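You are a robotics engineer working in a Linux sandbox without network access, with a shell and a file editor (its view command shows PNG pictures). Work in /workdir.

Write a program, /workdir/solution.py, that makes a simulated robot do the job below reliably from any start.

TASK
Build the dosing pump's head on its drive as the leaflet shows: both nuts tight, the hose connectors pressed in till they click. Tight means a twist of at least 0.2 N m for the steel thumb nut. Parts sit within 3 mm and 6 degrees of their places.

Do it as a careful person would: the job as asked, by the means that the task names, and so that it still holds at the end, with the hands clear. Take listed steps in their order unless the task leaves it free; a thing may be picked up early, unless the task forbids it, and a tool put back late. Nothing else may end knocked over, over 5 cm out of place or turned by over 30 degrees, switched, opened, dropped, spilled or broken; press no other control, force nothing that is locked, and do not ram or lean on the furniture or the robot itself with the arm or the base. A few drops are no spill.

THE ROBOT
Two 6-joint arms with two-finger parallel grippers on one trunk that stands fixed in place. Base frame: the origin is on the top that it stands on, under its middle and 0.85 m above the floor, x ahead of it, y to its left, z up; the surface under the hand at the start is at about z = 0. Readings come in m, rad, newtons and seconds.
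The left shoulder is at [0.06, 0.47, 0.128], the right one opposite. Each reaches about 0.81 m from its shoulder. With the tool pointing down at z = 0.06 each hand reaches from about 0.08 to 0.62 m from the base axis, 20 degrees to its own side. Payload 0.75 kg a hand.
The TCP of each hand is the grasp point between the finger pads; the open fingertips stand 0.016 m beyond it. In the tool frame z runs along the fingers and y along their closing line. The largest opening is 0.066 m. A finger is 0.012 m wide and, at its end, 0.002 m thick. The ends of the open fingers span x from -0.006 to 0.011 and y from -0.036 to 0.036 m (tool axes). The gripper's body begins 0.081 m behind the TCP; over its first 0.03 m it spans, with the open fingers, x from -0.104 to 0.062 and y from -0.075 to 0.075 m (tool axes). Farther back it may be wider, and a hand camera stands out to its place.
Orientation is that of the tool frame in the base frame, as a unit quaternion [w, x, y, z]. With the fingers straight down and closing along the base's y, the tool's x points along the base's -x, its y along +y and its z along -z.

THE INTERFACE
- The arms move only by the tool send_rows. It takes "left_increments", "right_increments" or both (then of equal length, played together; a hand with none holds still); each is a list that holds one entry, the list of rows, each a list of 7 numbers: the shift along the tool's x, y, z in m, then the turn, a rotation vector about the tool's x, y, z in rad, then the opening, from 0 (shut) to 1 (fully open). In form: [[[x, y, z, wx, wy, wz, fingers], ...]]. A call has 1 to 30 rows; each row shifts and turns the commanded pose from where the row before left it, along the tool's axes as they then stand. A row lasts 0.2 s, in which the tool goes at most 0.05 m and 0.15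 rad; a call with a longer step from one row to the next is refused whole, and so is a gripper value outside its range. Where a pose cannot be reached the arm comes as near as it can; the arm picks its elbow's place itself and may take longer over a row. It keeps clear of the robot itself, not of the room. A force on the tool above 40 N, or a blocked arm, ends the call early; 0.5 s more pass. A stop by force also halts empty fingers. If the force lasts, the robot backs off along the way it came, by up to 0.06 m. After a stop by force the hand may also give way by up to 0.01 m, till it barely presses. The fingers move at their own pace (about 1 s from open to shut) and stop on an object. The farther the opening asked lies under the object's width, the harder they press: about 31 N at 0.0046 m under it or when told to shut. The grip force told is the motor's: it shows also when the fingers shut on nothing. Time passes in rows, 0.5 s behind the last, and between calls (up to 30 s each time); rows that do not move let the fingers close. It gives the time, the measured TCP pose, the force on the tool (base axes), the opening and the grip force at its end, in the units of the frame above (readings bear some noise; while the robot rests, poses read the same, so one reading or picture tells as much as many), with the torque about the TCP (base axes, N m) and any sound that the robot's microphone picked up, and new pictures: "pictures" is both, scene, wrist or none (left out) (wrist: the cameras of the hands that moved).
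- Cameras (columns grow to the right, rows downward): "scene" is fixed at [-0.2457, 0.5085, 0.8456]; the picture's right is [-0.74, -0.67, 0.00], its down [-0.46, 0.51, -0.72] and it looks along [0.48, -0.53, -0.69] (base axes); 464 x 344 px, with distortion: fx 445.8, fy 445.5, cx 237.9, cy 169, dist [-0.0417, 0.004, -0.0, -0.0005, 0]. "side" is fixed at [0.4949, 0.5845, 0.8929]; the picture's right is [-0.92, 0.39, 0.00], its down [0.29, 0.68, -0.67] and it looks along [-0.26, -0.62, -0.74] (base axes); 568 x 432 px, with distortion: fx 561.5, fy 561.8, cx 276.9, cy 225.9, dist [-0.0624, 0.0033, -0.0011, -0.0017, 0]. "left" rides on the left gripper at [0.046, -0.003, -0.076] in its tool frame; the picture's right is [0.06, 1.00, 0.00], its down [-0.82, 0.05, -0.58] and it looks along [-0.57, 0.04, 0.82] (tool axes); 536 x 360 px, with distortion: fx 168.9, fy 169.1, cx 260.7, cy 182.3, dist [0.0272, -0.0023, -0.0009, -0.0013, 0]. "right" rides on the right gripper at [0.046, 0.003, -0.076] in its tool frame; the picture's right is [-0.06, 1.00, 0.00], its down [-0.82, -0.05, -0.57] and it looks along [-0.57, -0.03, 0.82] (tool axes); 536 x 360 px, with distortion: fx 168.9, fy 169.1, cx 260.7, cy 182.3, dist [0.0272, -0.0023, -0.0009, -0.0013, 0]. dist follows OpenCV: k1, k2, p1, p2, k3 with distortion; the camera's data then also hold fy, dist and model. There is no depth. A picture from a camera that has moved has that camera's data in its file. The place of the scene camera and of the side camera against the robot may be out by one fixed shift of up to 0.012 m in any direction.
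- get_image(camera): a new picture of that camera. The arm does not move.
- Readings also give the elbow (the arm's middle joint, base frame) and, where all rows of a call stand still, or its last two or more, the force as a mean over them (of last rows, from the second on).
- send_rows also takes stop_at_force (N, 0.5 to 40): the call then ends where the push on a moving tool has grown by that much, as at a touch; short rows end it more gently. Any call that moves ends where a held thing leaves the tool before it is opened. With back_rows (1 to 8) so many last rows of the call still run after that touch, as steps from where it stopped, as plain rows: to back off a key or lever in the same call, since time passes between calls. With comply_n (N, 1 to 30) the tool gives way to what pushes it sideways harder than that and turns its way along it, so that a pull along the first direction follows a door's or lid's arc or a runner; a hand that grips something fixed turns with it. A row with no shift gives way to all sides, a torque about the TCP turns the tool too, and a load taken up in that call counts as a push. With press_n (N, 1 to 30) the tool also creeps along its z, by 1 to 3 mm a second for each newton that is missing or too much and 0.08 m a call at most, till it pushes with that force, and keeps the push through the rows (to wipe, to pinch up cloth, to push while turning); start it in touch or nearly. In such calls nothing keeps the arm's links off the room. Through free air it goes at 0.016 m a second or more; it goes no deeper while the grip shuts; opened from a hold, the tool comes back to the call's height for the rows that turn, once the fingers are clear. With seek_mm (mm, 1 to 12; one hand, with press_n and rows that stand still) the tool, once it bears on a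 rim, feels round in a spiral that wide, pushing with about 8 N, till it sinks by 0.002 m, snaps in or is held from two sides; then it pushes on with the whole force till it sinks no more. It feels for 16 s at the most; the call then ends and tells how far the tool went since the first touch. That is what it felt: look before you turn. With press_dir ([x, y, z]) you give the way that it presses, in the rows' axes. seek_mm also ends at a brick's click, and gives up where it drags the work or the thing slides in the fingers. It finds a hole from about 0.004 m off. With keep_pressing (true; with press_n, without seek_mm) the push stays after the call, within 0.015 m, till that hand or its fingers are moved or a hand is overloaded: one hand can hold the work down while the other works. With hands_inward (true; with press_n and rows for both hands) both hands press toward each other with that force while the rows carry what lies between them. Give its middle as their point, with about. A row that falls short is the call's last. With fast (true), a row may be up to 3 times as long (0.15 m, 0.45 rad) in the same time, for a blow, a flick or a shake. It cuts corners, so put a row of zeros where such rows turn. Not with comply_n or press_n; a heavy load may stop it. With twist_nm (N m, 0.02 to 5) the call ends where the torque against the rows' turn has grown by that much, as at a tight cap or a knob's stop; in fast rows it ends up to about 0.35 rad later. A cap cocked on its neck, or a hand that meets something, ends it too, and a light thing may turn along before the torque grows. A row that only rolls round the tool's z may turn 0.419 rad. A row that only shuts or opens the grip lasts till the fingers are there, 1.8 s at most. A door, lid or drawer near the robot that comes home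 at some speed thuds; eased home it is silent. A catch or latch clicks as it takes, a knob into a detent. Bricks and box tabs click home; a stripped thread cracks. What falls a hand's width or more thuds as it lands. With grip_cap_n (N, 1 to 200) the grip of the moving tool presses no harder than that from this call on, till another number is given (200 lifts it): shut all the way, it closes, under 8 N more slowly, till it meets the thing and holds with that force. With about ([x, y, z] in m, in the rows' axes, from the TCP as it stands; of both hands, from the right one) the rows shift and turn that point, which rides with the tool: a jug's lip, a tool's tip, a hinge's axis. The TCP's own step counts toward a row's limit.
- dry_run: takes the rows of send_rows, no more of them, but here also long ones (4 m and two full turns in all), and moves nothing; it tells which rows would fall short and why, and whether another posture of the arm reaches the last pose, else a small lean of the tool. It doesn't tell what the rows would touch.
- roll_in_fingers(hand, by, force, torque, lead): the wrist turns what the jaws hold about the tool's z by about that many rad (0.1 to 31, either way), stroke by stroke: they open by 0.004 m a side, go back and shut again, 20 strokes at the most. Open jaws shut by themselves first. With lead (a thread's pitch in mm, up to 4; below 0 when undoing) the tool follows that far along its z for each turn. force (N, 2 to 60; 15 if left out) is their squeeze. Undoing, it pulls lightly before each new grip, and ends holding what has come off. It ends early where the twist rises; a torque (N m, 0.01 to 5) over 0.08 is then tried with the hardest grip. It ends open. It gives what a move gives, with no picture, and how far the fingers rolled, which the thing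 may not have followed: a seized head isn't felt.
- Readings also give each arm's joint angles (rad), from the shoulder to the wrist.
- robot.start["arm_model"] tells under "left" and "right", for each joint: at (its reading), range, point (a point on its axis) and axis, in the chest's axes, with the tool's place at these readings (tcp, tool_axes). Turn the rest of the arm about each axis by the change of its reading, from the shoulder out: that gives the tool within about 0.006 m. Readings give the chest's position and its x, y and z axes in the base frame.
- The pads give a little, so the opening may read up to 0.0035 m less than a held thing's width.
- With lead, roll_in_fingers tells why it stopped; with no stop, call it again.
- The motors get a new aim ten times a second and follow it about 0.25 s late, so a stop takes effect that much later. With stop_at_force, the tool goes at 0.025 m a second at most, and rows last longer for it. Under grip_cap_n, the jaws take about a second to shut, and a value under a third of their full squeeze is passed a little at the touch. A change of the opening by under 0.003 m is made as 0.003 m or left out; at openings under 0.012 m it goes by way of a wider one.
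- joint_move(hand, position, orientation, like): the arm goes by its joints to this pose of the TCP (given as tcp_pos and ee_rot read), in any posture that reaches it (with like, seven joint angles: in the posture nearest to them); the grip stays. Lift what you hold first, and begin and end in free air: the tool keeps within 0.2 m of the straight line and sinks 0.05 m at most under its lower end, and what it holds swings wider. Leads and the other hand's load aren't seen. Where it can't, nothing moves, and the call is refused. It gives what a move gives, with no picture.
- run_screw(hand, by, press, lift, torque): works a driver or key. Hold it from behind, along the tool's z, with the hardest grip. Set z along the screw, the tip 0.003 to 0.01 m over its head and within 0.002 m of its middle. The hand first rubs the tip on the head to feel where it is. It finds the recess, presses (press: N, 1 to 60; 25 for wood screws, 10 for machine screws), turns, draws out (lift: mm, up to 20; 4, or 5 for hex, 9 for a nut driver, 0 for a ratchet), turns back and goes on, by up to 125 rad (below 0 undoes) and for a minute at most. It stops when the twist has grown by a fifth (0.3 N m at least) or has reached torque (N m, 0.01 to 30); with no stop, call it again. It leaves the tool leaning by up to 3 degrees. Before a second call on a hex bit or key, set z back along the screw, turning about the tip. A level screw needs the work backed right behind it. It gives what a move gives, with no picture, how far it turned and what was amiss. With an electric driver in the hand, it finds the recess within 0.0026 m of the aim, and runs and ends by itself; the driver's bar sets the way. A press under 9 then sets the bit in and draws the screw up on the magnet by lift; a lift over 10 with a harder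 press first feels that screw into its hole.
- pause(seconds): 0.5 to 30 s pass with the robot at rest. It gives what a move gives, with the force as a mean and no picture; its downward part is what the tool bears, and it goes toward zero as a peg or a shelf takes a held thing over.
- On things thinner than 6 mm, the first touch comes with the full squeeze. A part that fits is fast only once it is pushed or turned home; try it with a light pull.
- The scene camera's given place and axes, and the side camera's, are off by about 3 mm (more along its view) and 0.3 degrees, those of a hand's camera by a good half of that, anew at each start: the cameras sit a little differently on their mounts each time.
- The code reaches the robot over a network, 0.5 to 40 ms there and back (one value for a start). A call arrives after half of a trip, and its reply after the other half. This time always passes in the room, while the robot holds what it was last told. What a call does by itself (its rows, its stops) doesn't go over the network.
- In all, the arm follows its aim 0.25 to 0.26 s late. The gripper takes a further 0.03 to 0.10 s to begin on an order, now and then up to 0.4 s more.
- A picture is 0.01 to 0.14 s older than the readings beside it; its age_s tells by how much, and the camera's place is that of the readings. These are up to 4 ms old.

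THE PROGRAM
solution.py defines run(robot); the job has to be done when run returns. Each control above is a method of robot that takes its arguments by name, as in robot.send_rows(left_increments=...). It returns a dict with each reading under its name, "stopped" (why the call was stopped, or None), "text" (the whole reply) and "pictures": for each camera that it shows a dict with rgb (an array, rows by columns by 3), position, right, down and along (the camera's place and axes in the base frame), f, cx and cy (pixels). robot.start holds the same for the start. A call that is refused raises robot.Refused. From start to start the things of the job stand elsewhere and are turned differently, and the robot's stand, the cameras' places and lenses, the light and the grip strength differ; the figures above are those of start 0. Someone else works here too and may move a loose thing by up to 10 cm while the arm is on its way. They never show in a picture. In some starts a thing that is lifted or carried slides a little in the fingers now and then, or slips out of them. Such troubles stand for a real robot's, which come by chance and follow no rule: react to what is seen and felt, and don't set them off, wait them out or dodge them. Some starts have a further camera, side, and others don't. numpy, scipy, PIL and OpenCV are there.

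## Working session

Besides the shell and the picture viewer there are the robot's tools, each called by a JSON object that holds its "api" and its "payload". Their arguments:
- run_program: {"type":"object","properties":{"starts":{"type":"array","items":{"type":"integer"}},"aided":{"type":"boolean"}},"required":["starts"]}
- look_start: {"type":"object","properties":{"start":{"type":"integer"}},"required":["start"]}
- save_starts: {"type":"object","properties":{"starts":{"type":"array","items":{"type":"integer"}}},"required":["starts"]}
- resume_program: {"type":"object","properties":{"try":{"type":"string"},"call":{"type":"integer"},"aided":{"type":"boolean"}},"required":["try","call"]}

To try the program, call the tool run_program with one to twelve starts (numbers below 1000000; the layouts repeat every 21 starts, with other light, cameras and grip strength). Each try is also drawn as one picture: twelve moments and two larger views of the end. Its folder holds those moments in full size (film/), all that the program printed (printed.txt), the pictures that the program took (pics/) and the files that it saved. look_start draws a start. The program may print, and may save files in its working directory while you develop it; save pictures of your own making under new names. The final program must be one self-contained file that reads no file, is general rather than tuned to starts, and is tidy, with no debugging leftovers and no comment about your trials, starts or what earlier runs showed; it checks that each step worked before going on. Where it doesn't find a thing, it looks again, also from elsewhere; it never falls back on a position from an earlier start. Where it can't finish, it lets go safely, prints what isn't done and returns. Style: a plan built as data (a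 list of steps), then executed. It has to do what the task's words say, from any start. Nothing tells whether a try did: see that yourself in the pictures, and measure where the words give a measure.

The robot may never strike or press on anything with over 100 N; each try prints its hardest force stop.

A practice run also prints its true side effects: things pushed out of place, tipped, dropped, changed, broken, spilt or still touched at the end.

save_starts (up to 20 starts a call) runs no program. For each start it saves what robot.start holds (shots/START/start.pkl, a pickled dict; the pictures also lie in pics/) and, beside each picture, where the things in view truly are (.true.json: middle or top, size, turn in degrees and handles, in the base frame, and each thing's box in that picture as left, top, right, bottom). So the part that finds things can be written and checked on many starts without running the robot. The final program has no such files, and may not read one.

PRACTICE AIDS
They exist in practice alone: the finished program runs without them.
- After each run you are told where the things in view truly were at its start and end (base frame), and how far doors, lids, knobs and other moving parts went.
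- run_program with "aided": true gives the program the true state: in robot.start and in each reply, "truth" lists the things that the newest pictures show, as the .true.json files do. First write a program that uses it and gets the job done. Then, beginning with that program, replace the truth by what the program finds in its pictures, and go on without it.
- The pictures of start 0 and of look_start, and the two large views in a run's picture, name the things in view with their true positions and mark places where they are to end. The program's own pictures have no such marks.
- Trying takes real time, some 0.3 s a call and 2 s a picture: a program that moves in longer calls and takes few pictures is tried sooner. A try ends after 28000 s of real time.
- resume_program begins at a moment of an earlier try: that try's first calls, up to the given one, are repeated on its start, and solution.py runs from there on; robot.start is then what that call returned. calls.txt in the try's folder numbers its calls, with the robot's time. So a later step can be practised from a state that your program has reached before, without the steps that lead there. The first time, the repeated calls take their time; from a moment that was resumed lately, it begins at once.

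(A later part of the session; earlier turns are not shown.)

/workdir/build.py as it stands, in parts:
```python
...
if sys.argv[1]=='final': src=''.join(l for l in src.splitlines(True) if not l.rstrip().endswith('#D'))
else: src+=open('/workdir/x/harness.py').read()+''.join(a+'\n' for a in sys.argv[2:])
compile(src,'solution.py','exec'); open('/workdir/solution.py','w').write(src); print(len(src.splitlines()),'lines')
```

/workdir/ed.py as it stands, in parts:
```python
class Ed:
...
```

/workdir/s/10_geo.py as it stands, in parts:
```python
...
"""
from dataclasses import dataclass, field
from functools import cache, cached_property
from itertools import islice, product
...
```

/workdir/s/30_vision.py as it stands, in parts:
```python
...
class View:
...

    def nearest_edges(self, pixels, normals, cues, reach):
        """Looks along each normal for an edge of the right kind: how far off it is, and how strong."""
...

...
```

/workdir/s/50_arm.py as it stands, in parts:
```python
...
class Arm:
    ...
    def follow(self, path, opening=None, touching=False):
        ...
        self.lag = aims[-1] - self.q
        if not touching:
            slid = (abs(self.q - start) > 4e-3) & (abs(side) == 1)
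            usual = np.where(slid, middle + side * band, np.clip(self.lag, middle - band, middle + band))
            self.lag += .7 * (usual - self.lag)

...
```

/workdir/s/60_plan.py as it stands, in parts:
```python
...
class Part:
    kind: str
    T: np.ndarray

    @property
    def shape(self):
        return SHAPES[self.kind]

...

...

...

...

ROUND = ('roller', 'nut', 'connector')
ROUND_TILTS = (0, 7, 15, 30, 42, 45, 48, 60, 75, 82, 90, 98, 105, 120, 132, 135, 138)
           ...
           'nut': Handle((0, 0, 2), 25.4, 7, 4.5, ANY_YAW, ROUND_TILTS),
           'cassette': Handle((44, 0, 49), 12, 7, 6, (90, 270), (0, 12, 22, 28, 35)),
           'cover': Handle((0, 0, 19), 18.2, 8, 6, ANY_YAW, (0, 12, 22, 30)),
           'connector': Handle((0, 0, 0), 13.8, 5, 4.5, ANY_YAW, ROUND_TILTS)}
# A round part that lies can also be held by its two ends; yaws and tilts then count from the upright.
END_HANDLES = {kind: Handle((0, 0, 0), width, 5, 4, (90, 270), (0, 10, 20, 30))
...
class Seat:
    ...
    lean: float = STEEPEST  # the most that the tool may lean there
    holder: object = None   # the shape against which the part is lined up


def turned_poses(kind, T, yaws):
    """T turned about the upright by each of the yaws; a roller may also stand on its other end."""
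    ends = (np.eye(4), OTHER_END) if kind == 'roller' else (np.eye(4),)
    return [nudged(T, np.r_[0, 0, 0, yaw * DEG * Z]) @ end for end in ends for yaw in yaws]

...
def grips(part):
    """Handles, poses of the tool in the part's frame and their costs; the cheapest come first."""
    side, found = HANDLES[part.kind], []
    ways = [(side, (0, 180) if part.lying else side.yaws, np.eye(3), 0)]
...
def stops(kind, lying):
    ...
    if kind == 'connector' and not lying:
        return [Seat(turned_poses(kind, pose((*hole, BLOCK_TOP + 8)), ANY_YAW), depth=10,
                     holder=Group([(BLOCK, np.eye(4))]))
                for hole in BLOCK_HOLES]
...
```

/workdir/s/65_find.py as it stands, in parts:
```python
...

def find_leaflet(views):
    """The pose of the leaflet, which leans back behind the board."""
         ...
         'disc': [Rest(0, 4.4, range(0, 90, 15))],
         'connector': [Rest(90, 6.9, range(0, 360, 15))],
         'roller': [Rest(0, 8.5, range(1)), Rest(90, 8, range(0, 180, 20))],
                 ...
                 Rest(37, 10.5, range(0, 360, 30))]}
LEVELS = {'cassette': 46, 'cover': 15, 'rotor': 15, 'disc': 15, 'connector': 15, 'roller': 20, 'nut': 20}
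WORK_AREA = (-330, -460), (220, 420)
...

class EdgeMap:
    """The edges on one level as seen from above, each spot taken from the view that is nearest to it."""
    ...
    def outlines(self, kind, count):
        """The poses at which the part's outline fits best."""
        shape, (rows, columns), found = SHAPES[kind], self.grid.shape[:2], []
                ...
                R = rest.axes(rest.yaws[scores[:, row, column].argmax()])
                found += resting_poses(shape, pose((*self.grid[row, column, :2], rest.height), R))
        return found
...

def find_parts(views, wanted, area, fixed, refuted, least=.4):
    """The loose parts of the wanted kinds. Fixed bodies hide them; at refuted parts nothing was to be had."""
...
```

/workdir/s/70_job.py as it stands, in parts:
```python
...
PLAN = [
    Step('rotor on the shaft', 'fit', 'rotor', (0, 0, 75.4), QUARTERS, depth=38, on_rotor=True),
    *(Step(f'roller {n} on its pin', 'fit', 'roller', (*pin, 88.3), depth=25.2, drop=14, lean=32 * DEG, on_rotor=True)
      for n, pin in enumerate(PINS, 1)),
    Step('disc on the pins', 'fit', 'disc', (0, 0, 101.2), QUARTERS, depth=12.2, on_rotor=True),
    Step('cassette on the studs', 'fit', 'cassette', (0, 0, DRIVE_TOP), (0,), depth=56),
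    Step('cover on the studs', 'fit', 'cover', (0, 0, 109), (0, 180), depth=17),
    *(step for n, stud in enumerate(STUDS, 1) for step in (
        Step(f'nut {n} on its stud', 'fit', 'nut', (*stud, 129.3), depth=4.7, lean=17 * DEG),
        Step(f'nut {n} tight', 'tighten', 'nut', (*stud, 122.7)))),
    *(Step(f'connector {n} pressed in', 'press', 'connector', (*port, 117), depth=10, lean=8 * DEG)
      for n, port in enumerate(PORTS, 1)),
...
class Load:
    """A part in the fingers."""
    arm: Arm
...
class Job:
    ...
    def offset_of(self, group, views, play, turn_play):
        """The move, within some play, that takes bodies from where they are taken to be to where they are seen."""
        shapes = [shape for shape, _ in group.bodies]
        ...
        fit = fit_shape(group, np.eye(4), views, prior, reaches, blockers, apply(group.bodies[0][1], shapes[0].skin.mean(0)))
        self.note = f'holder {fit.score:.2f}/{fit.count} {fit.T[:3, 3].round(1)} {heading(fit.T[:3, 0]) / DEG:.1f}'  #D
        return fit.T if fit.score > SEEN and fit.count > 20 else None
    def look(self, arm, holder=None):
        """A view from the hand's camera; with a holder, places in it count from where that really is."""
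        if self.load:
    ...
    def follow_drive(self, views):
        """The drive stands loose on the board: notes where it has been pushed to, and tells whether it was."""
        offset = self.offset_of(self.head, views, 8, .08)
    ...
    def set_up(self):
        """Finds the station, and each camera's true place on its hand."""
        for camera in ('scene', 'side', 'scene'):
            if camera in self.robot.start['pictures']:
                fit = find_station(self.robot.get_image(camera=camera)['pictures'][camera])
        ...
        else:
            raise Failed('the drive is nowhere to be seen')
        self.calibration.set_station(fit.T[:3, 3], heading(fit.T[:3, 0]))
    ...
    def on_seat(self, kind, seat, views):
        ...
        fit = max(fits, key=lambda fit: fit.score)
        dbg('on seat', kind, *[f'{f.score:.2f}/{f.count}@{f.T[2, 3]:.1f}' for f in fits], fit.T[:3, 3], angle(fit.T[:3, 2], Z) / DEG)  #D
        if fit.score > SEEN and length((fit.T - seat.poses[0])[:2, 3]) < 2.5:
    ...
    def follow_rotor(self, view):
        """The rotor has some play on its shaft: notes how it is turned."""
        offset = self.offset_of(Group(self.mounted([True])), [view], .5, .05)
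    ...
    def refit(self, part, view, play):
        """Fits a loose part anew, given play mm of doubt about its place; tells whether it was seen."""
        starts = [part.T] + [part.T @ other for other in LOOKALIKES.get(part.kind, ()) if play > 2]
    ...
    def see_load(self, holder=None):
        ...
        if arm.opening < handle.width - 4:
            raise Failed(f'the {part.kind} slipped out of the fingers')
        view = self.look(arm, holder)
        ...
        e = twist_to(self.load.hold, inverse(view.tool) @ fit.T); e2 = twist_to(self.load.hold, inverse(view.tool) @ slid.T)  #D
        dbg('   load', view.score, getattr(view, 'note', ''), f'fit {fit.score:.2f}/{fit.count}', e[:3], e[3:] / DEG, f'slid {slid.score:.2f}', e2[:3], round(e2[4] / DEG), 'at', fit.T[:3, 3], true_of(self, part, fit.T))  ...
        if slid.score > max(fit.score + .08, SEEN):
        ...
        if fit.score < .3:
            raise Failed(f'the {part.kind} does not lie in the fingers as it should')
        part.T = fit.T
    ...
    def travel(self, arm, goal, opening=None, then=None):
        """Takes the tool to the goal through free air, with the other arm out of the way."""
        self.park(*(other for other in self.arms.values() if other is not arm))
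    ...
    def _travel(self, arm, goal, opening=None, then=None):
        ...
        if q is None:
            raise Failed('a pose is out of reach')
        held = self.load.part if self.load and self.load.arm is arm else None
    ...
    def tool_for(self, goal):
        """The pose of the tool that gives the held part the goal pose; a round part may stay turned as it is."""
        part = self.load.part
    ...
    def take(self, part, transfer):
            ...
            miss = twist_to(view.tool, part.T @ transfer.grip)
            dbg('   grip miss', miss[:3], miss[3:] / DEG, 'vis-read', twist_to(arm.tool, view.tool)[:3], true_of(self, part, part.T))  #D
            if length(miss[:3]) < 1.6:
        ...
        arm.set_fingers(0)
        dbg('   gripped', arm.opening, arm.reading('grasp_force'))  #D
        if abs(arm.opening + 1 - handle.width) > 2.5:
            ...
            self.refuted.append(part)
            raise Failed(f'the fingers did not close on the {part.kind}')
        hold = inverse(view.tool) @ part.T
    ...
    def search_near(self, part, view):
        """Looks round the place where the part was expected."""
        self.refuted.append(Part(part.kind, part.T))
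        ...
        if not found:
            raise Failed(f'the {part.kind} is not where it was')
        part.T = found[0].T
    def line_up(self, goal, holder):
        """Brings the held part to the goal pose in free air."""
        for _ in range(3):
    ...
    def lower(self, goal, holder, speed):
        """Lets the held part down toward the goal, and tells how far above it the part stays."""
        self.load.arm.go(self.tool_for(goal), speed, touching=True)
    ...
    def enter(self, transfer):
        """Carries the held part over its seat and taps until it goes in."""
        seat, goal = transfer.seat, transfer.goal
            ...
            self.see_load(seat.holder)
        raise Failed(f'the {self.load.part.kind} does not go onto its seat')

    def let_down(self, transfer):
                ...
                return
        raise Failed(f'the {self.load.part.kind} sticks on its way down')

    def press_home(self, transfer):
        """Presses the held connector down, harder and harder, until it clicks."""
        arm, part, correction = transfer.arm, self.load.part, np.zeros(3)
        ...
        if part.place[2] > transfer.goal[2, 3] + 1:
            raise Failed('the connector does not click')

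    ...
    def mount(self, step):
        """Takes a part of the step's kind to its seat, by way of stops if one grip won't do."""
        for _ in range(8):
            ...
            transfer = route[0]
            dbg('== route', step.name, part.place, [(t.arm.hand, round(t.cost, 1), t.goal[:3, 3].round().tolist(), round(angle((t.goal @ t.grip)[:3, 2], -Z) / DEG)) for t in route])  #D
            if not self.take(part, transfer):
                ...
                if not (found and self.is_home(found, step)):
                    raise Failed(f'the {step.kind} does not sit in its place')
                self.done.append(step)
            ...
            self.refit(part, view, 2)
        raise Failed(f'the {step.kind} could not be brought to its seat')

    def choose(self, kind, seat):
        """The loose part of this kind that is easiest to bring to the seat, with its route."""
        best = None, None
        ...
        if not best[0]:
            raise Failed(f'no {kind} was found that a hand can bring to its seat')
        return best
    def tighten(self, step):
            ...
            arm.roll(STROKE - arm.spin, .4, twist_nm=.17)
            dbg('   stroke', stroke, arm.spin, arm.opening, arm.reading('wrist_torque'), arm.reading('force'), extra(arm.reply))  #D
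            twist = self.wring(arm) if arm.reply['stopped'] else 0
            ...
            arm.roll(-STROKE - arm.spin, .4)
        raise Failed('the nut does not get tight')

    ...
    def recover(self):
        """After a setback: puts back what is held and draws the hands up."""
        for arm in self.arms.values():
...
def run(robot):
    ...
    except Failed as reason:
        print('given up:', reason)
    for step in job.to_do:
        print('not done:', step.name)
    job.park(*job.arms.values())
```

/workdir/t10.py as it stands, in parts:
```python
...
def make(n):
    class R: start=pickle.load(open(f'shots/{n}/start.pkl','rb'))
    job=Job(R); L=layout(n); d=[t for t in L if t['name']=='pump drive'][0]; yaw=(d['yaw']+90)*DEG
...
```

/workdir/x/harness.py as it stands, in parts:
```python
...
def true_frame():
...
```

View /workdir/v/a.png

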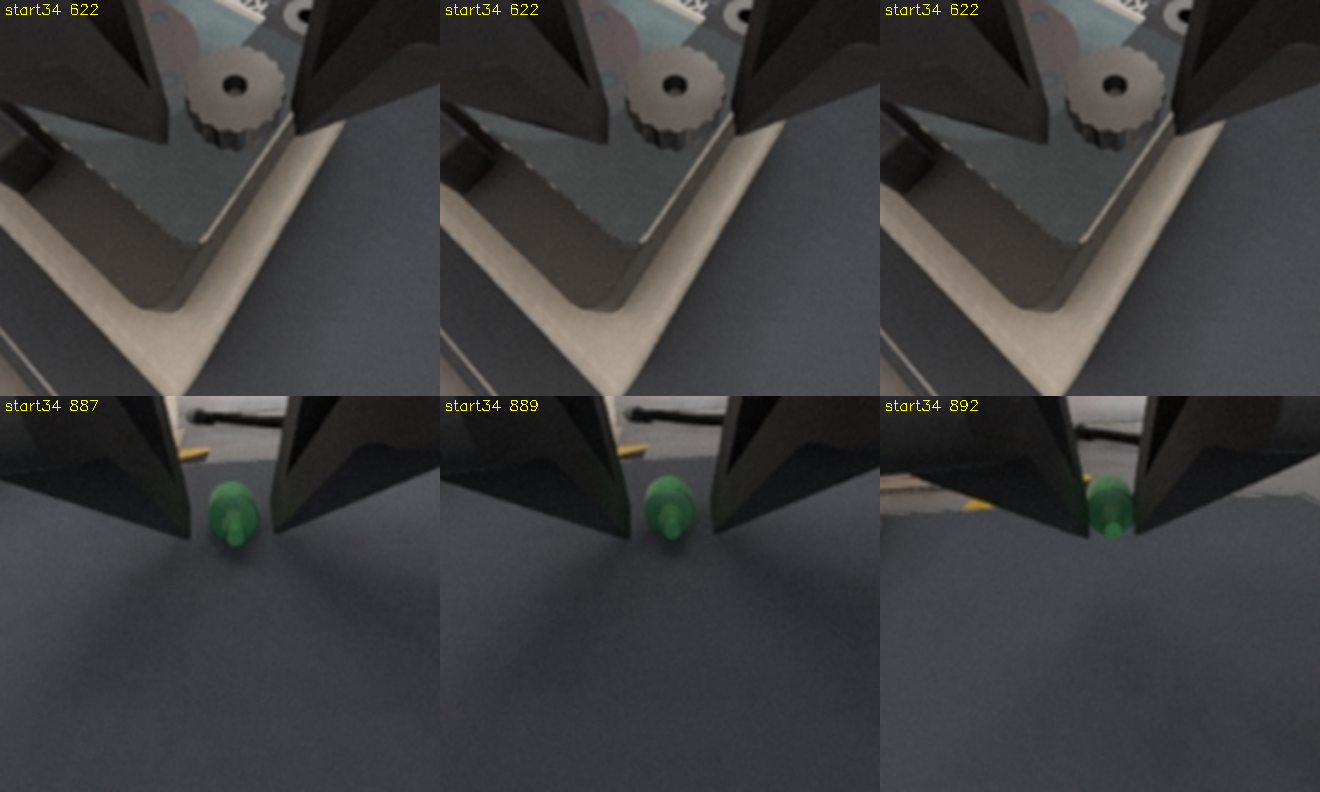

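```bash
cd /workdir; cp -r s /workdir/x/s_before_ctx8; python3 - <<'E'
from ed import Ed
Ed('10_geo.py').rep('from dataclasses import dataclass, field\n','from contextlib import suppress\nfrom dataclasses import dataclass, replace\n')
Ed('50_arm.py').rep('''        if not touching:
            slid =''','''        if not touching:
            if self.reading('force')[2] > 22:
                raise Failed(f'the {self.hand} hand has come down on something')
            slid =''')
e=Ed('60_plan.py')
e.rep('''    kind: str
    T: np.ndarray

''','''    kind: str
    T: np.ndarray
    merit: float = 1.0      # how well it was seen

''')
e.rep("""           'connector': Handle((0, 0, 0), 13.8, 5, 4.5, ANY_YAW, ROUND_TILTS)}
""","""           'connector': Handle((0, 0, -2), 13.6, 3, 4.5, ANY_YAW, ROUND_TILTS)}
LYING_HANDLES = HANDLES | {'connector': replace(HANDLES['connector'], dip=5)}
""")
e.rep("side, found = HANDLES[part.kind], []","side, found = (LYING_HANDLES if part.lying else HANDLES)[part.kind], []")
e.rep('''pose((*hole, BLOCK_TOP + 8)), ANY_YAW), depth=10,
''','''pose((*hole, BLOCK_TOP + 8.3)), ANY_YAW), depth=10, drop=1.5,
''')
e.rep('''    holder: object = None   # the shape against which the part is lined up
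''','''    holder: object = None   # the shape against which the part is lined up

    def holds(self, part):
        """Whether the part is engaged here."""
        off = part.place - self.poses[0][:3, 3]
        return length(off[:2]) < 2.5 and -9 < off[2] < self.depth + 2
''')
e=Ed('65_find.py')
e.rep("Rest(90, 6.9,","Rest(90, 6.8,")
e.between('LEVELS = {','class EdgeMap','''LEVELS = {'cassette': 42, 'cover': 11, 'rotor': 11, 'disc': 11, 'connector': 11, 'roller': 16, 'nut': 16}
# Turns of a part after which it looks much the same from afar.
LOOKALIKES = {'nut': [OTHER_END, shifted(OTHER_END, 4 * Z)], 'connector': [shifted(OTHER_END, -4 * Z)],
              **dict.fromkeys(('rotor', 'disc'), [pose(R=turn(yaw * DEG * Z)) for yaw in (-22, 22, 45)])}
WORK_AREA = (-330, -460), (220, 420)
SURE = .66      # a fit with this score is no chance likeness


def ground(place):
    """The height of the board or the table there."""
    return BOARD_TOP * ((place[:2] > BOARD_LOW).all() and (place[:2] < BOARD_HIGH).all())


''')
e.rep('''        """The poses at which the part's outline fits best."""''','''        """The poses at which the part's outline fits best, with heights that count from what it lies on."""''')
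e.rep('''                found += resting_poses(shape, pose((*self.grid[row, column, :2], rest.height), R))''','''                found.append(pose((*self.grid[row, column, :2], rest.height), R))''')
e.between('def find_parts(',None,'''def find_parts(views, wanted, area, fixed, refuted, floor=0.0):
    """The likeliest loose parts of the wanted kinds, on the table and the board or else on a higher floor.

    Fixed bodies may hide them; at refuted parts nothing was to be had.
    """
    def merit(fit):
        doubts = sum(part.kind == kind and length(part.place - fit.T[:3, 3]) < 15 for part in refuted)
        return fit.score * min(fit.count / 80, 1) ** .3 * (fit.count > 15) - .15 * doubts

    def best_apart(fits):
        taken = []
        for fit in sorted(fits, key=merit, reverse=True):
            others = blockers + [(SHAPES[kind], other.T) for other in taken]
            core = apply(fit.T, np.array([HANDLES[kind].centre], float))
            if merit(fit) > .4 and all(shape.distance(apply(inverse(T), core)) > 2 for shape, T in others):
                taken.append(fit)
        return taken[:count]

    def fitted(starts):
        return [fit_resting(kind, T, views, blockers) for T in starts]

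    parts = []
    for kind in [kind for kind in RESTS if kind in wanted]:
        count, blockers = wanted.count(kind), fixed + [part.body for part in parts]
        edges = EdgeMap(views, LEVELS[kind] + (floor or BOARD_TOP / 2), area, blockers)
        fits = best_apart(fitted(start for T in edges.outlines(kind, 4 + 2 * count)
                                 for start in ([shifted(T, floor * Z)] if floor else resting_poses(SHAPES[kind], T))))
        sure = [fit.T[:3, 3] for fit in fits if merit(fit) > SURE + .06]
        if kind in ROUND and len(sure) < count:
            spots = [spot for spot in edges.blobs(5 if floor else 12 + count)
                     if all(length((spot - place)[:2]) > 20 for place in sure)]
            fits = best_apart(fits + fitted(pose((*spot[:2], (floor or ground(spot)) + rest.height), rest.axes(yaw))
                                            for spot in spots for rest in RESTS[kind] for yaw in rest.yaws[::2]))
        fits = best_apart(fits + fitted(fit.T @ other for fit in fits for other in LOOKALIKES.get(kind, ())))
        parts += [Part(kind, fit.T, merit(fit)) for fit in fits]
        dbg('found', floor, kind, *[f'{merit(f):.2f}@{f.T[:3, 3].round().astype(int).tolist()}/{angle(f.T[:3, 2], Z) / DEG:.0f}' for f in fits])  #D
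    return parts
''')
e.rep('''def find_leaflet(views):''','''def find_drive(views):
    """The pose of the drive, wherever it has been pushed to on the board."""
    fits = [fit_shape(DRIVE, pose((x, y, 0), turn(yaw * Z)), views, spread([15, 15, .3], [.002, .002, .15]), (13, 8, 4, 2))
            for x, y, yaw in product(range(-75, 76, 25), range(-100, 101, 25), (-.25, 0, .25))]
    return max(fits, key=lambda fit: fit.score ** 2 * fit.count)


def find_leaflet(views):''')
Ed('30_vision.py').rep('''    def nearest_edges(''','''    def tints(self, points, cue):
        """How strongly the picture has the cue's colour at each point, for its brightness there."""
        colours = self.colours(self.project(points)[None])[0]
        return colours @ CUE_WEIGHTS[CUE[cue]] / (colours.mean(1) + 1)

    def nearest_edges(''')
E
cat > /tmp/new_job.py <<'E'


# ---------------------------------------------------------------------------------- the plan

@dataclass(frozen=True)
class Step:
    name: str
    action: str             # 'fit', 'tighten' or 'press'
    kind: str
    place: tuple            # of the part's origin when the step is done
    yaws: tuple = ANY_YAW   # that the part may have there, in degrees
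    depth: float = 0.0      # as for a seat
    drop: float = 0.0
    lean: float = STEEPEST
    on_rotor: bool = False  # whether the place turns with the rotor


QUARTERS = (0, 90, 180, 270)
PLAN = [
    Step('rotor on the shaft', 'fit', 'rotor', (0, 0, 75.4), QUARTERS, depth=38, on_rotor=True),
    *(Step(f'roller {n} on its pin', 'fit', 'roller', (*pin, 88.3), depth=25.2, drop=14, lean=32 * DEG, on_rotor=True)
      for n, pin in enumerate(PINS, 1)),
    Step('disc on the pins', 'fit', 'disc', (0, 0, 101.2), QUARTERS, depth=12.2, on_rotor=True),
    Step('cassette on the studs', 'fit', 'cassette', (0, 0, DRIVE_TOP), (0,), depth=56),
    Step('cover on the studs', 'fit', 'cover', (0, 0, 109), (0, 180), depth=17),
    *(step for n, stud in enumerate(STUDS, 1) for step in (
        Step(f'nut {n} on its stud', 'fit', 'nut', (*stud, 129.3), depth=4.7, lean=17 * DEG),
        Step(f'nut {n} tight', 'tighten', 'nut', (*stud, 122.7), depth=11.3))),
    *(Step(f'connector {n} pressed in', 'press', 'connector', (*port, 117.3), depth=10, lean=8 * DEG)
      for n, port in enumerate(PORTS, 1)),
]

# Where each hand looks over the table from: x, y and the tool's pitch in degrees.
SURVEY = {'left': [(20, 195, 0), (105, 215, 0), (-80, 195, 0), (-90, 80, 0), (-165, 230, -20)],
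          'right': [(20, -175, 0), (-90, -25, 0), (15, -5, 0), (90, -15, 0), (110, -160, 0), (90, -300, 0),
                    (-30, -320, 0), (-90, -200, 0), (-175, -220, -25)]}
PARKED = {'left': pose((330, 440, 270), facing(0)), 'right': pose((330, -440, 270), facing(0))}     # base frame
# The tops of mounted parts, on which a part that has slipped may come to lie.
TOPS = {'rotor': 79.8, 'disc': 105.6, 'cassette': 109.0, 'cover': 115.0}

# Where a part is aimed beside the seat's middle, tap by tap, until it goes in.
AIMS = [(0, 0), (0, 0), (.7, 0), (-.7, 0), (0, .7), (0, -.7), (1, 1), (-1, -1), (1, -1), (-1, 1),
        (1.8, 0), (-1.8, 0), (0, 1.8), (0, -1.8)]
# How a part may have slid in the fingers: how far down, and how far it has turned between them.
SLIDES = [(0, 0), (3, 0), (7, 0), (-3, 0), (1, .2), (1, -.2)]
SEEN = .45          # a part whose fit scores this much is taken to be there
TIGHT = .2          # the least twist of a tight nut, in N m
STROKE = 2.85       # how far the wrist rolls either way
FREE_STROKES = 6    # that a nut takes at least before it bears on the cover
NUT_OPENING = 42    # leaves room for the fingers to go round the nut
SETBACKS = 12       # how often steps may fail before the job is given up


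@dataclass
class Load:
    """A part in the fingers."""
    arm: Arm
    part: Part
    handle: Handle
    hold: np.ndarray        # the part's pose in the tool frame
    source: np.ndarray      # the tool's pose when it was gripped
    aloft: bool = False     # whether it would fall if it were let go


class Job:
    def __init__(self, robot):
        self.robot = robot
        self.calibration = Calibration(robot.start)
        self.arms = {hand: Arm(robot, hand, self.calibration) for hand in HANDS}
        self.leaflet = pose((140, 50, 0), LEANING_BACK)     # until it has been seen
        self.loose, self.refuted, self.done = [], [], []
        self.drive, self.rotor_yaw, self.load = np.eye(4), 0.0, None
        self.surveys, self.surveyed, self.unchecked = 0, False, []

    # What is where

    @property
    def to_do(self):
        return [step for step in PLAN if step not in self.done]

    def home(self, step):
        return self.drive @ pose(R=turn(self.rotor_yaw * step.on_rotor * Z)) @ pose(step.place)

    def mounted(self, on_rotor=(False, True)):
        last = {(step.kind, step.place[:2]): step for step in self.done if step.on_rotor in on_rotor}
        return [(SHAPES[step.kind], self.home(step)) for step in last.values()]

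    @property
    def head(self):
        return Group([(DRIVE, self.drive)] + self.mounted([False]))

    @property
    def landmarks(self):
        return Group([(BOARD, np.eye(4)), (BLOCK, np.eye(4)), (DRIVE, self.drive)] + self.mounted())

    def seat(self, step):
        holder = Group(self.mounted([True])) if step.on_rotor and self.done else self.head
        return Seat(turned_poses(step.kind, self.home(step), step.yaws), step.depth, step.drop, step.lean, holder)

    def bodies(self, but=None):
        return [(ROOM, self.calibration.base), (TABLE, np.eye(4))] + self.blockers(but)

    def blockers(self, but=None):
        loose = [part.body for part in self.loose if part is not but]
        return self.landmarks.bodies + [(LEAFLET, self.leaflet)] + loose

    # Seeing

    def locate(self, shot, learn=True):
        blockers = [part.body for part in self.loose]
        return self.calibration.locate(shot, self.landmarks, blockers, bool(self.load), learn and not self.load)

    def offset_of(self, group, views, play, turn_play):
        """The move, within some play, that takes bodies from where they are taken to be to where they are seen."""
        shapes = [shape for shape, _ in group.bodies]
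        blockers = [body for body in self.blockers() if body[0] not in shapes]
        prior = spread([play, play, .3], [.002, .002, turn_play])
        reaches = [r for r in (13, 9, 6) if r < 2 * play] + [4, 2.5, 1.5]
        pivot = apply(group.bodies[0][1], shapes[0].skin.mean(0))
        fit = fit_shape(group, np.eye(4), views, prior, reaches, blockers, pivot)
        self.note = f'holder {fit.score:.2f}/{fit.count} {fit.T[:3, 3].round(1)} {heading(fit.T[:3, 0]) / DEG:.1f}'  #D
        return fit.T if fit.score > SEEN and fit.count > 20 else None

    def look(self, arm, holder=None):
        """A view from the hand's camera; with a holder, places in it count from where that really is."""
        if self.load:
            self.load.part.T = arm.tool @ self.load.hold
        view = self.locate(arm.shoot())
        self.note = ''  #D
        if holder and (offset := self.offset_of(holder, [view], 1.5, .03)) is not None:
            view.anchor(offset)
        view.note = self.note  #D
        return view

    def follow_drive(self, views):
        """The drive stands loose on the board: notes where it has been pushed to, and tells whether it was."""
        views = nearest(views, self.drive, 5)
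        offset = self.offset_of(self.head, views, 8, .08)
        dbg('drive', self.note)  #D
        if offset is not None:
            moved = offset @ self.drive
        elif (fit := find_drive(views)).score > SEEN:
            moved = fit.T
        else:
            return False
        if length(twist_to(self.drive, moved) * [1, 1, 0, 0, 0, 50]) < 1.5:
            return False
        self.drive = pose((*moved[:2, 3], 0), turn(heading(moved[:3, 0]) * Z))
        return True

    def follow_rotor(self, view):
        """The rotor has some play on its shaft: notes how it is turned."""
        offset = self.offset_of(Group(self.mounted([True])), [view], .5, .05)
        if offset is not None:
            self.rotor_yaw += heading(offset[:3, 0])
        dbg('rotor', self.note, self.rotor_yaw / DEG)  #D

    def set_up(self):
        """Finds the station, and each camera's true place on its hand."""
        for camera in ('scene', 'side', 'scene'):
            if camera in self.robot.start['pictures']:
                fit = find_station(self.robot.get_image(camera=camera)['pictures'][camera])
                if fit.score > SEEN:
                    break
        else:
            raise Failed('the drive is nowhere to be seen')
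        self.calibration.set_station(fit.T[:3, 3], heading(fit.T[:3, 0]))
        self.unchecked = [hand for hand in HANDS
                          if not self.calibration.check_mount(hand, self.robot.start['pictures'][hand])]
        dbg('station', fit.score, fit.T[:3, 3], self.unchecked)  #D

    def survey(self):
        """Looks over the whole table, each time from other angles, and notes what is where."""
        shots, yaw = [], (0, .3, -.3)[self.surveys % 3]
        self.surveys += 1
        for hand, places in SURVEY.items():
            arm = self.arms[hand]
            for x, y, pitch in places:
                goal = pose((x, y, 200), facing(yaw, pitch * DEG))
                if arm.solve(goal) is not None:
                    self.travel(arm, goal, FULL_OPENING)
                    shots.append(arm.shoot())
                    if hand in self.unchecked and self.calibration.check_mount(hand, shots[-1].picture):
                        self.unchecked.remove(hand)
        self.loose = []
        for _ in range(3):
            for hand in HANDS:
                self.calibration.settle([shot for shot in shots if shot.hand == hand], self.landmarks)
            views = [self.locate(shot, learn=False) for shot in shots]
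            if not self.follow_drive(views):
                break
        dbg('survey', *[view.score for view in views], self.unchecked)  #D
        leaflet = find_leaflet(views[::2])
        dbg('leaflet', leaflet.score, leaflet.count, leaflet.T[:3, 3])  #D
        if leaflet.score > SEEN:
            self.leaflet = leaflet.T
        self.review(self.to_do[0], views)
        self.find_loose([view for view in views if view.located])
        self.surveyed = True
        truth(self)  #D

    def review(self, step, views):
        """Notes what has become of a step that may have been broken off."""
        part = self.seated(step, views)
        if step.action == 'tighten':
            if not part:
                self.done.remove(PLAN[PLAN.index(step) - 1])
        elif part and is_home(part, step):
            self.done.append(step)
        elif part:
            self.loose.append(part)

    def find_loose(self, views):
        """Finds the parts that are still needed: in the block's holes, on the table, or on top of the drive."""
        def missing(parts):
            kinds = [step.kind for step in self.to_do if step.action != 'tighten']
            for kind in (part.kind for part in parts if part.merit > SURE):
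                if kind in kinds:
                    kinds.remove(kind)
            return kinds

        if 'connector' in missing(self.loose):
            self.loose += filter(None, (self.standing('connector', seat, views) for seat in stops('connector', False)))
        wanted = missing(self.loose)
        found = find_parts(views, wanted, WORK_AREA, self.blockers(), self.refuted)
        area = self.drive[:2, 3] - 85, self.drive[:2, 3] + 85
        for floor in [DRIVE_TOP] + [TOPS[step.kind] for step in self.done if step.kind in TOPS]:
            found += find_parts(views, missing(self.loose + found), area, self.blockers(), self.refuted, floor)
        for part in sorted(found, key=lambda part: -part.merit):
            if part.kind in wanted:
                wanted.remove(part.kind)
                self.loose.append(part)

    def standing(self, kind, seat, views):
        """The part that stands on the seat, whether all the way down or not; or None."""
        fits = [fit_shape(SHAPES[kind], shifted(seat.poses[0], z * Z), nearest(views, seat.poses[0], 4),
                          spread([.8, .8, 3], [.02, .02, .05]), (4, 2.5, 1.5), self.blockers())
                for z in np.arange(0, seat.depth + 2, 4)]
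        fit = max(fits, key=lambda fit: fit.score - .003 * fit.T[2, 3])
        dbg('on seat', kind, *[f'{f.score:.2f}/{f.count}@{f.T[2, 3]:.1f}' for f in fits[:5]], fit.T[:3, 3], angle(fit.T[:3, 2], Z) / DEG)  #D
        part = Part(kind, fit.T)
        return part if fit.score > SEEN and fit.count > 15 and seat.holds(part) else None

    def seated(self, step, views):
        """The step's part, if it is on its seat. A roller is known by its hiding the blue rotor round the pin."""
        if step.kind != 'roller':
            last = [other for other in PLAN if (other.kind, other.place[:2]) == (step.kind, step.place[:2])][-1]
            return self.standing(step.kind, self.seat(last), views)
        around = np.arange(16) * np.pi / 8
        ring = apply(self.home(step), np.c_[5.5 * np.cos(around), 5.5 * np.sin(around), np.full(16, -7.5)])
        blue = np.concatenate([view.tints(ring, 'blue')[view.shows(ring, self.blockers())]
                               for view in nearest(views, self.home(step), 4)])
        dbg('on pin', len(blue), (blue > .38).mean())  #D
        return Part(step.kind, self.home(step)) if len(blue) > 2 and (blue > .38).mean() < .2 else None

    def refit(self, part, view, play):
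        """Fits a loose part anew, given play mm of doubt about its place; tells whether it was seen."""
        tilt = .04 if part.tilt > .05 else .015
        others = LOOKALIKES.get(part.kind, []) * (play > 2 and (part.kind != 'connector' or part.lying))
        fits = [fit_shape(part.shape, T, [view], spread([play, play, .6], [tilt, tilt, play / 30]),
                          [r for r in (10, 6) if r < 3 * play] + [4, 2.5, 1.5], self.blockers(part))
                for T in [part.T] + [part.T @ other for other in others]]
        fit = max(fits, key=lambda fit: fit.score + .1 * (fit is fits[0]))
        dbg('   refit', view.score, *[f'{f.score:.2f}/{f.count}' for f in fits], twist_to(part.T, fit.T)[:3], twist_to(part.T, fit.T)[3:] / DEG)  #D
        if fit.score > SEEN:
            part.T = fit.T
        return fit.score > SEEN

    def see_load(self, holder=None, first=False):
        """Finds where the held part is now; it may have slid down in the fingers, or turned between them."""
        load, part = self.load, self.load.part
        if load.arm.opening < load.handle.width - 4:
            raise Failed(f'the {part.kind} slipped out of the fingers')
        view = self.look(load.arm, holder)
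        axes, centre = np.kron(np.eye(2), view.tool[:3, :3]), np.array(load.handle.centre, float)
        start, blockers = view.tool @ load.hold, self.blockers(part)

        def fit_within(prior, down=0, pitch=0):
            guess = nudged(start @ pose(centre), np.r_[-down * Z, pitch * view.tool[:3, 1]]) @ pose(-centre)
            return fit_shape(part.shape, start, [view], prior, (5, 3, 2, 1.5), blockers, centre, guess)

        fit = fit_within(axes @ spread([1.2, .5, .8], [.03, .05, .04]) @ axes.T)
        change = axes.T @ twist_to(start @ pose(centre), fit.T @ pose(centre))
        displaced = length(change[[0, 2]]) > 1.3 or abs(change[4]) > 4 * DEG
        dbg('   load', view.score, getattr(view, 'note', ''), f'fit {fit.score:.2f}/{fit.count}', change[:3], change[3:] / DEG, 'at', fit.T[:3, 3], true_of(self, part, fit.T))  #D
        if displaced or fit.score < .55:
            prior = axes @ spread([1, .5, 1], [.04, .25, .05]) @ axes.T + spread([0, 0, 6], [0] * 3)
            slid = max((fit_within(prior, *slide) for slide in SLIDES), key=lambda fit: fit.score)
            e = axes.T @ twist_to(start @ pose(centre), slid.T @ pose(centre)); dbg(f'     slid {slid.score:.2f}', e[:3], round(e[4] / DEG), true_of(self, part, slid.T))  #D
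            if slid.score > max(fit.score + (-.02 if displaced else .12), SEEN):
                fit, first = slid, True
        if fit.score < .25:
            raise Failed(f'the {part.kind} does not lie in the fingers as it should')
        if first:
            load.hold = inverse(view.tool) @ fit.T
        part.T = fit.T

    # Moving

    def travel(self, arm, goal, opening=None, then=None):
        """Takes the tool to the goal through free air, with the other arm out of the way."""
        self.park(*(other for other in self.arms.values() if other is not arm))
        self._travel(arm, goal, opening, then)

    def _travel(self, arm, goal, opening=None, then=None):
        q = arm.solve(goal, margin=.03)
        if q is None:
            raise Failed('a pose is out of reach')
        held = self.load.part if self.load and self.load.arm is arm else None
        load = apply(self.load.hold, held.shape.skin) if held else np.zeros((0, 3))
        path = plan_travel(arm, q, max(arm.opening, opening or 0), self.bodies(held), load)
        arm.follow(path + ([] if then is None else arm.line(then, 15, q)), opening)

    def park(self, *arms):
        for arm in arms:
            goal = self.calibration.base @ PARKED[arm.hand]
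            if length((goal - arm.tool)[:3, 3]) > 40:
                self._travel(arm, goal)

    def tool_for(self, goal):
        """The pose of the tool that gives the held part the goal pose; a round part may stay turned as it is."""
        part = self.load.part
        if part.kind in ROUND:
            goal = pose(goal[:3, 3], swing(part.T[:3, 2], goal[:3, 2]) @ part.T[:3, :3])
        return goal @ inverse(part.T) @ self.load.arm.tool

    def take(self, part, transfer):
        """Grips the part. Returns False, with empty fingers, if it turns out to lie otherwise."""
        arm, handle, expected = transfer.arm, transfer.handle, part.T
        grip = part.T @ transfer.grip
        self.travel(arm, shifted(grip, -APPROACH * grip[:3, 2]), handle.opening)
        view = self.look(arm)
        if not self.refit(part, view, 4):
            self.search_near(part, view)
            return False
        if part.kind in ROUND:
            part.T = pose(part.place, swing(expected[:3, 2], part.T[:3, 2]) @ expected[:3, :3])
        change = twist_to(expected, part.T)
        if length(change[:3]) > 8 or length(change[3:]) > 15 * DEG:
            return False
        for _ in range(5):
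            arm.go(nudged(arm.tool, twist_to(view.tool, part.T @ transfer.grip)), 15)
            view = self.look(arm)
            self.refit(part, view, 1)
            miss = twist_to(view.tool, part.T @ transfer.grip)
            dbg('   grip miss', miss[:3], miss[3:] / DEG, true_of(self, part, part.T))  #D
            if length(miss[:3] @ view.tool[:3, :3] * [.7, .5, 1]) < 1.2:
                break
        arm.set_fingers(0)
        dbg('   gripped', arm.opening, arm.reading('grasp_force'))  #D
        hold = inverse(view.tool) @ part.T
        hold[1, 3] -= apply(hold, np.array(handle.centre, float))[1]        # the fingers centre what they grip
        self.load = Load(arm, part, handle, hold, arm.tool)
        if abs(arm.opening + 1 - handle.width) > 2.5:
            self.refuted.append(Part(part.kind, part.T))
            raise Failed(f'the fingers did not close on the {part.kind}')
        return True

    def search_near(self, part, view):
        """Looks round the place where the part was expected."""
        self.refuted.append(Part(part.kind, part.T))
        area = part.place[:2] - 110, part.place[:2] + 110
        found = find_parts([view], [part.kind], area, self.blockers(part), [])
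        if not found or found[0].merit < SURE:
            raise Failed(f'the {part.kind} is not where it was')
        part.T = found[0].T

    def lift(self):
        """Lifts the gripped part clear of what is round it."""
        arm, height = self.load.arm, self.load.part.place[2]
        self.load.aloft = True
        arm.go(shifted(arm.tool, (max(STUD_TOP + 14 - height, 30) if height > 60 else 30) * Z), 15)
        self.see_load(first=True)

    def line_up(self, goal, holder):
        """Brings the held part to the goal pose in free air."""
        for _ in range(3):
            self.load.arm.go(self.tool_for(goal), 10)
            self.see_load(holder)
            miss = twist_to(self.load.arm.tool, self.tool_for(goal))
            if length((goal - self.load.part.T)[:2, 3]) < .8 and length(miss[3:]) < 1.5 * DEG:
                break

    def lower(self, goal, holder, speed):
        """Lets the held part down toward the goal, and tells how far above it the part stays."""
        self.load.arm.go(self.tool_for(goal), speed, touching=True)
        self.see_load(holder)
        return self.load.part.place[2] - goal[2, 3]

    def enter(self, transfer):
        """Carries the held part over its seat and taps until it goes in."""
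        seat, goal = transfer.seat, transfer.goal
        over = shifted(goal, (seat.depth + HOVER) * Z) @ transfer.grip
        self.travel(transfer.arm, over, then=shifted(over, (12 - HOVER) * Z))
        self.see_load(seat.holder)
        for aim in AIMS:
            mouth = shifted(goal, (*aim, seat.depth))
            self.line_up(shifted(mouth, 4 * Z), seat.holder)
            if not seat.depth:
                return
            sunk = 7 - self.lower(shifted(mouth, -7 * Z), seat.holder, 4)
            dbg('   tap', aim, 'sunk', sunk, 'off', (self.load.part.T - goal)[:2, 3], transfer.arm.reading('force'))  #D
            if sunk > min(3, seat.depth / 2) and seat.holds(self.load.part):
                return
            transfer.arm.go(shifted(transfer.arm.tool, 9 * Z), 10)
            self.see_load(seat.holder)
        raise Failed(f'the {self.load.part.kind} does not go onto its seat')

    def let_down(self, transfer):
        """Lets the held part down the rest of its way, or till it bears on something just short of that."""
        seat = transfer.seat
        for beyond in (0, 2, 5, 8):
            above = self.lower(shifted(transfer.goal, (seat.drop - beyond) * Z), seat.holder, 10) - beyond
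            if above < 1.5 or above < 5 and (beyond == 8 or transfer.arm.reading('force')[2] > 10):
                return
        raise Failed(f'the {self.load.part.kind} sticks on its way down')

    def press_home(self, transfer):
        """Presses the held connector down, harder and harder, until it clicks."""
        arm, part, correction = transfer.arm, self.load.part, np.zeros(3)
        self.load.aloft = False
        for force in (6, 12, 17, 21, 24, 27, 30, 33):
            arm.press(self.tool_for(pose(np.r_[transfer.goal[:2, 3], part.place[2]] + correction)), force)
            dbg('   press', force, extra(arm.reply), arm.reading('force'))  #D
            if 'snap' in arm.reply['text'] or 'click' in arm.reply['text']:
                return
            self.see_load(transfer.seat.holder)
            correction[:2] -= .6 * (part.T - transfer.goal)[:2, 3]
        if part.place[2] > transfer.goal[2, 3] + 1:
            raise Failed('the connector does not click')

    def let_go(self, arm, opening):
        """Takes the push off what is held, opens the fingers and draws them up."""
        self.load = None
        arm.press(arm.tool, 0)
        arm.set_fingers(opening)
        arm.go(shifted(arm.tool, 40 * Z), 15)

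    # The steps

    def mount(self, step):
        """Takes a part of the step's kind to its seat, by way of stops if one grip won't do."""
        for _ in range(10):
            seat = self.seat(step)
            part, route = self.choose(step.kind, seat)
            transfer = route[0]
            dbg('== route', step.name, part.place, [(t.arm.hand, round(t.cost, 1), t.goal[:3, 3].round().tolist(), round(angle((t.goal @ t.grip)[:3, 2], -Z) / DEG)) for t in route])  #D
            if not self.take(part, transfer):
                continue
            pressing = transfer.seat is seat and step.action == 'press'
            if not (pressing and seat.holds(part)):
                self.lift()
                self.enter(transfer)
            (self.press_home if pressing else self.let_down)(transfer)
            self.let_go(transfer.arm, transfer.handle.opening)
            if transfer.seat is seat:
                self.loose.remove(part)
                return self.check(step, transfer.arm)
            upright = swing(part.T[:3, 2], transfer.goal[:3, 2]) @ part.T[:3, :3]
            part.T = pose(np.r_[part.place[:2], transfer.goal[2, 3]], upright)
            self.refit(part, self.look(transfer.arm, transfer.seat.holder), 2)
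        raise Failed(f'the {step.kind} could not be brought to its seat')

    def check(self, step, arm):
        """Looks whether the step's part sits in its place, and ticks the step off."""
        view = self.look(arm, self.head)
        part = self.seated(step, [view])
        if not (part and is_home(part, step)):
            raise Failed(f'the {step.kind} does not sit in its place')
        self.done.append(step)
        if step.on_rotor:
            self.follow_rotor(view)

    def choose(self, kind, seat):
        """The loose part of this kind that is easiest to bring to the seat, with its route."""
        best = None, None
        for part in sorted((part for part in self.loose if part.kind == kind),
                           key=lambda part: (part.merit < SURE, part.place[2] < 60, abs(np.sin(part.tilt)))):
            if best[0] and part.merit < SURE:
                break
            route = Planner(self.arms.values(), self.bodies(part)).route(part, seat)
            if route_cost(route) < route_cost(best[1]):
                best = part, route
            if route_cost(route) < EASY + HANDLING:
                break
        if not best[0]:
            raise Failed(f'no {kind} was found that a hand can bring to its seat')
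        return best

    def tighten(self, step):
        """Screws a nut down in long strokes, then wrings it in short ones until it takes the full twist."""
        arm, over = self.arms['right'], pose(self.home(step)[:3, 3] + 14.8 * Z, facing(0))
        spin, bearing, twists = -STROKE, False, []
        start = arm.rolled(over, spin)
        self.travel(arm, shifted(start, APPROACH * Z), NUT_OPENING, then=shifted(start, 12 * Z))
        for stroke in range(20):
            self.grip_nut(arm, arm.rolled(over, spin))
            if bearing:
                twists.append(self.wring(arm))
                bearing = twists[-1] > TIGHT / 2
            else:
                arm.roll(STROKE - arm.spin, .4 if stroke < FREE_STROKES else .21, twist_nm=.7 * TIGHT)
                bearing = bool(arm.reply['stopped'])
            dbg('   stroke', stroke, arm.spin, arm.opening, arm.reading('wrist_torque'), arm.reading('force'), bearing)  #D
            if is_tight(twists):
                self.let_go(arm, NUT_OPENING)
                return self.check(step, arm)
            arm.press(arm.tool, 0)
            arm.set_fingers(NUT_OPENING)
            if length((arm.tool - over)[:3, 3]) > 4:
                arm.go(arm.rolled(over, arm.spin), 10)
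            spin = np.clip(arm.spin, -STROKE, STROKE - .5) if bearing else -STROKE
            arm.roll(spin - arm.spin, .4)
        raise Failed('the nut does not get tight')

    def grip_nut(self, arm, goal):
        """Centres the hand on the nut, grips it and leans on it lightly, so that the thread takes."""
        view = self.look(arm, self.head)
        for _ in range(4):
            miss = twist_to(view.tool, goal)
            dbg('   centre', view.score, view.note, miss[:3])  #D
            if length(miss[:2]) < 1.3 and abs(miss[2]) < 1.8:
                break
            arm.go(nudged(arm.tool, miss), 10)
            view = self.look(arm, self.head)
        arm.set_fingers(0)
        if abs(arm.opening + 1 - HANDLES['nut'].width) > 2.5:
            raise Failed('the fingers did not close on the nut')
        arm.press(arm.tool, 3)

    def wring(self, arm):
        """Turns the gripped nut on a little, and tells the twist that it holds against that."""
        twists = []
        while len(twists) < 3 and (len(twists) < 2 or arm.opening > HANDLES['nut'].width - 2):
            arm.roll(.1, .035)
            twists.append(-np.array(arm.reading('wrist_torque')) @ arm.tool[:3, 2])
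        dbg('   wring', *twists, arm.lag[5])  #D
        return np.mean(twists[-2:])

    def recover(self):
        """After a setback: puts back what is held aloft, and draws the hands up."""
        load = self.load
        if load and load.aloft and load.arm.opening > 4:
            for _ in range(2):
                with suppress(Failed):
                    if load.part.place[2] < STUD_TOP + 14:
                        self.lift()
                with suppress(Failed):
                    self.travel(load.arm, shifted(load.source, APPROACH * Z))
                    load.arm.go(load.source, 10, touching=True)
                    break
        self.load = None
        for arm in self.arms.values():
            if arm.tool[2, 3] < 190:
                with suppress(Failed):
                    self.let_go(arm, max(arm.asked_opening, arm.opening + 10 * (not arm.asked_opening)))

    def work(self):
        self.set_up()
        setbacks = 0
        while self.to_do:
            step = self.to_do[0]
            try:
                if self.surveyed:
                    (self.tighten if step.action == 'tighten' else self.mount)(step)
                    print('done:', step.name)
                else:
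                    self.survey()
                checkpoint(self)  #D
            except Failed as setback:
                print('setback:', setback)
                setbacks, self.surveyed = setbacks + 1, False
                self.recover()
                if setbacks > SETBACKS:
                    raise


def nearest(views, T, count):
    return sorted(views, key=lambda view: length(view.eye - T[:3, 3]))[:count]


def is_home(part, step):
    return part.place[2] - step.place[2] < 2.2 and part.tilt < 5 * DEG


def is_tight(twists):
    """The joint's friction reads as twist too, so it takes two wrings well over the mark, or many just over it."""
    return sum(twist > 1.3 * TIGHT for twist in twists) >= 2 or len(twists) >= 5 and np.mean(twists[-3:]) > 1.1 * TIGHT


def run(robot):
    job = Job(robot)
    try:
        job.work()
    except Failed as reason:
        print('given up:', reason)
    for step in job.to_do:
        print('not done:', step.name)
    for arm in job.arms.values():
        with suppress(Failed):
            job.park(arm)
E
cp /tmp/new_job.py s/70_job.py
python3 - <<'E'
from ed import Ed
e=Ed('/workdir/x/harness.py')
e.rep("if t['name']=='pump drive'][-1]; yaw","if t['name']=='pump drive'][0]; yaw")
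E
python3 build.py final && python3 build.py dev SETBACKS=3; cat t10.py; cat /tmp/run10.sh
```

```text
2009 lines
2111 lines
"""offline planner check on the true layouts"""
from dev import *
KIND={'pump rotor': 'rotor', 'rotor disc': 'disc', 'pump roller': 'roller', 'steel thumb nut': 'nut', 'tube cassette': 'cassette', 'pump cover': 'cover', 'hose connector': 'connector'}
def layout(n):
    T={}
    for f in glob.glob(f'shots/{n}/pics/*.true.json'):
        d=json.load(open(f))
        for t in (d['things'] if isinstance(d,dict) else d): T[t['name'],tuple(t['centre'])]=t
    return list(T.values())
def make(n):
    class R: start=pickle.load(open(f'shots/{n}/start.pkl','rb'))
    job=Job(R); L=layout(n); d=[t for t in L if t['name']=='pump drive'][0]; yaw=(d['yaw']+90)*DEG
    job.calibration.set_station(np.array(d['centre'])*1000+5*turn(yaw*Z)[:,0],yaw); B=job.calibration.base
    job.leaflet=pose((165 if n else 135,50,0),LEANING_BACK)
    for t in L:
        kind=KIND.get(t['name'])
        if not kind: continue
        c=np.array(t['centre'])*1000; foot=t['foot_top_z'][0]*1000; yaw=t['yaw']*DEG; R_=turn(yaw*Z)
        if kind in('rotor','disc'): c[2]=foot+4.4
        if kind in('cassette','cover'): c[2]=foot; R_=turn((yaw+np.pi/2)*Z)
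        if kind=='cassette': c+=8*R_[:,0]
        if kind in('nut','roller','connector') and t['tilt']>10: R_=R_@turn(t['tilt']*DEG*X)
        T=B@pose(c,R_)
        if kind in('rotor','disc','cover') and t['tilt']>3: T=resting_poses(SHAPES[kind],pose((*T[:2,3],RESTS[kind][0].height),T[:3,:3]))[-1]
        job.loose.append(Part(kind,T))
    return job
if __name__=='__main__':
  for n in map(int,sys.argv[1:]):
    job=make(n); s='%d:'%n
    for step in PLAN:
        if step.action!='tighten':
            t=time.process_time()
            try:
                part,route=job.choose(step.kind,job.seat(step)); job.loose.remove(part)
                s+=' %s[%s]'%(step.kind[:3],','.join('%s%.0f/%d'%(t.arm.hand[0],t.cost,round(angle((t.goal@t.grip)[:3,2],-Z)/DEG)) for t in route))
            except Failed as e: s+=' %s:FAIL%s'%(step.kind[:3],[(p.place.round().tolist(),round(p.tilt/DEG)) for p in job.loose if p.kind==step.kind])
            t=time.process_time()-t
            if t>4: s+='(%.0fs)'%t
        job.done.append(step)
    print(s,flush=True)
cd /workdir; export OMP_NUM_THREADS=1; (python3 t10.py 0 1 2 3 4 5 6 7 8 9 10 > /tmp/a.txt 2>&1 & python3 t10.py 11 12 13 14 15 16 17 18 19 20 > /tmp/b.txt 2>&1; wait); cat /tmp/a.txt /tmp/b.txt | sed 's/ r..\[r[2-5]\/[0-9]*\]//g; s/ dis\[r[2-5]\/0\]//'
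```

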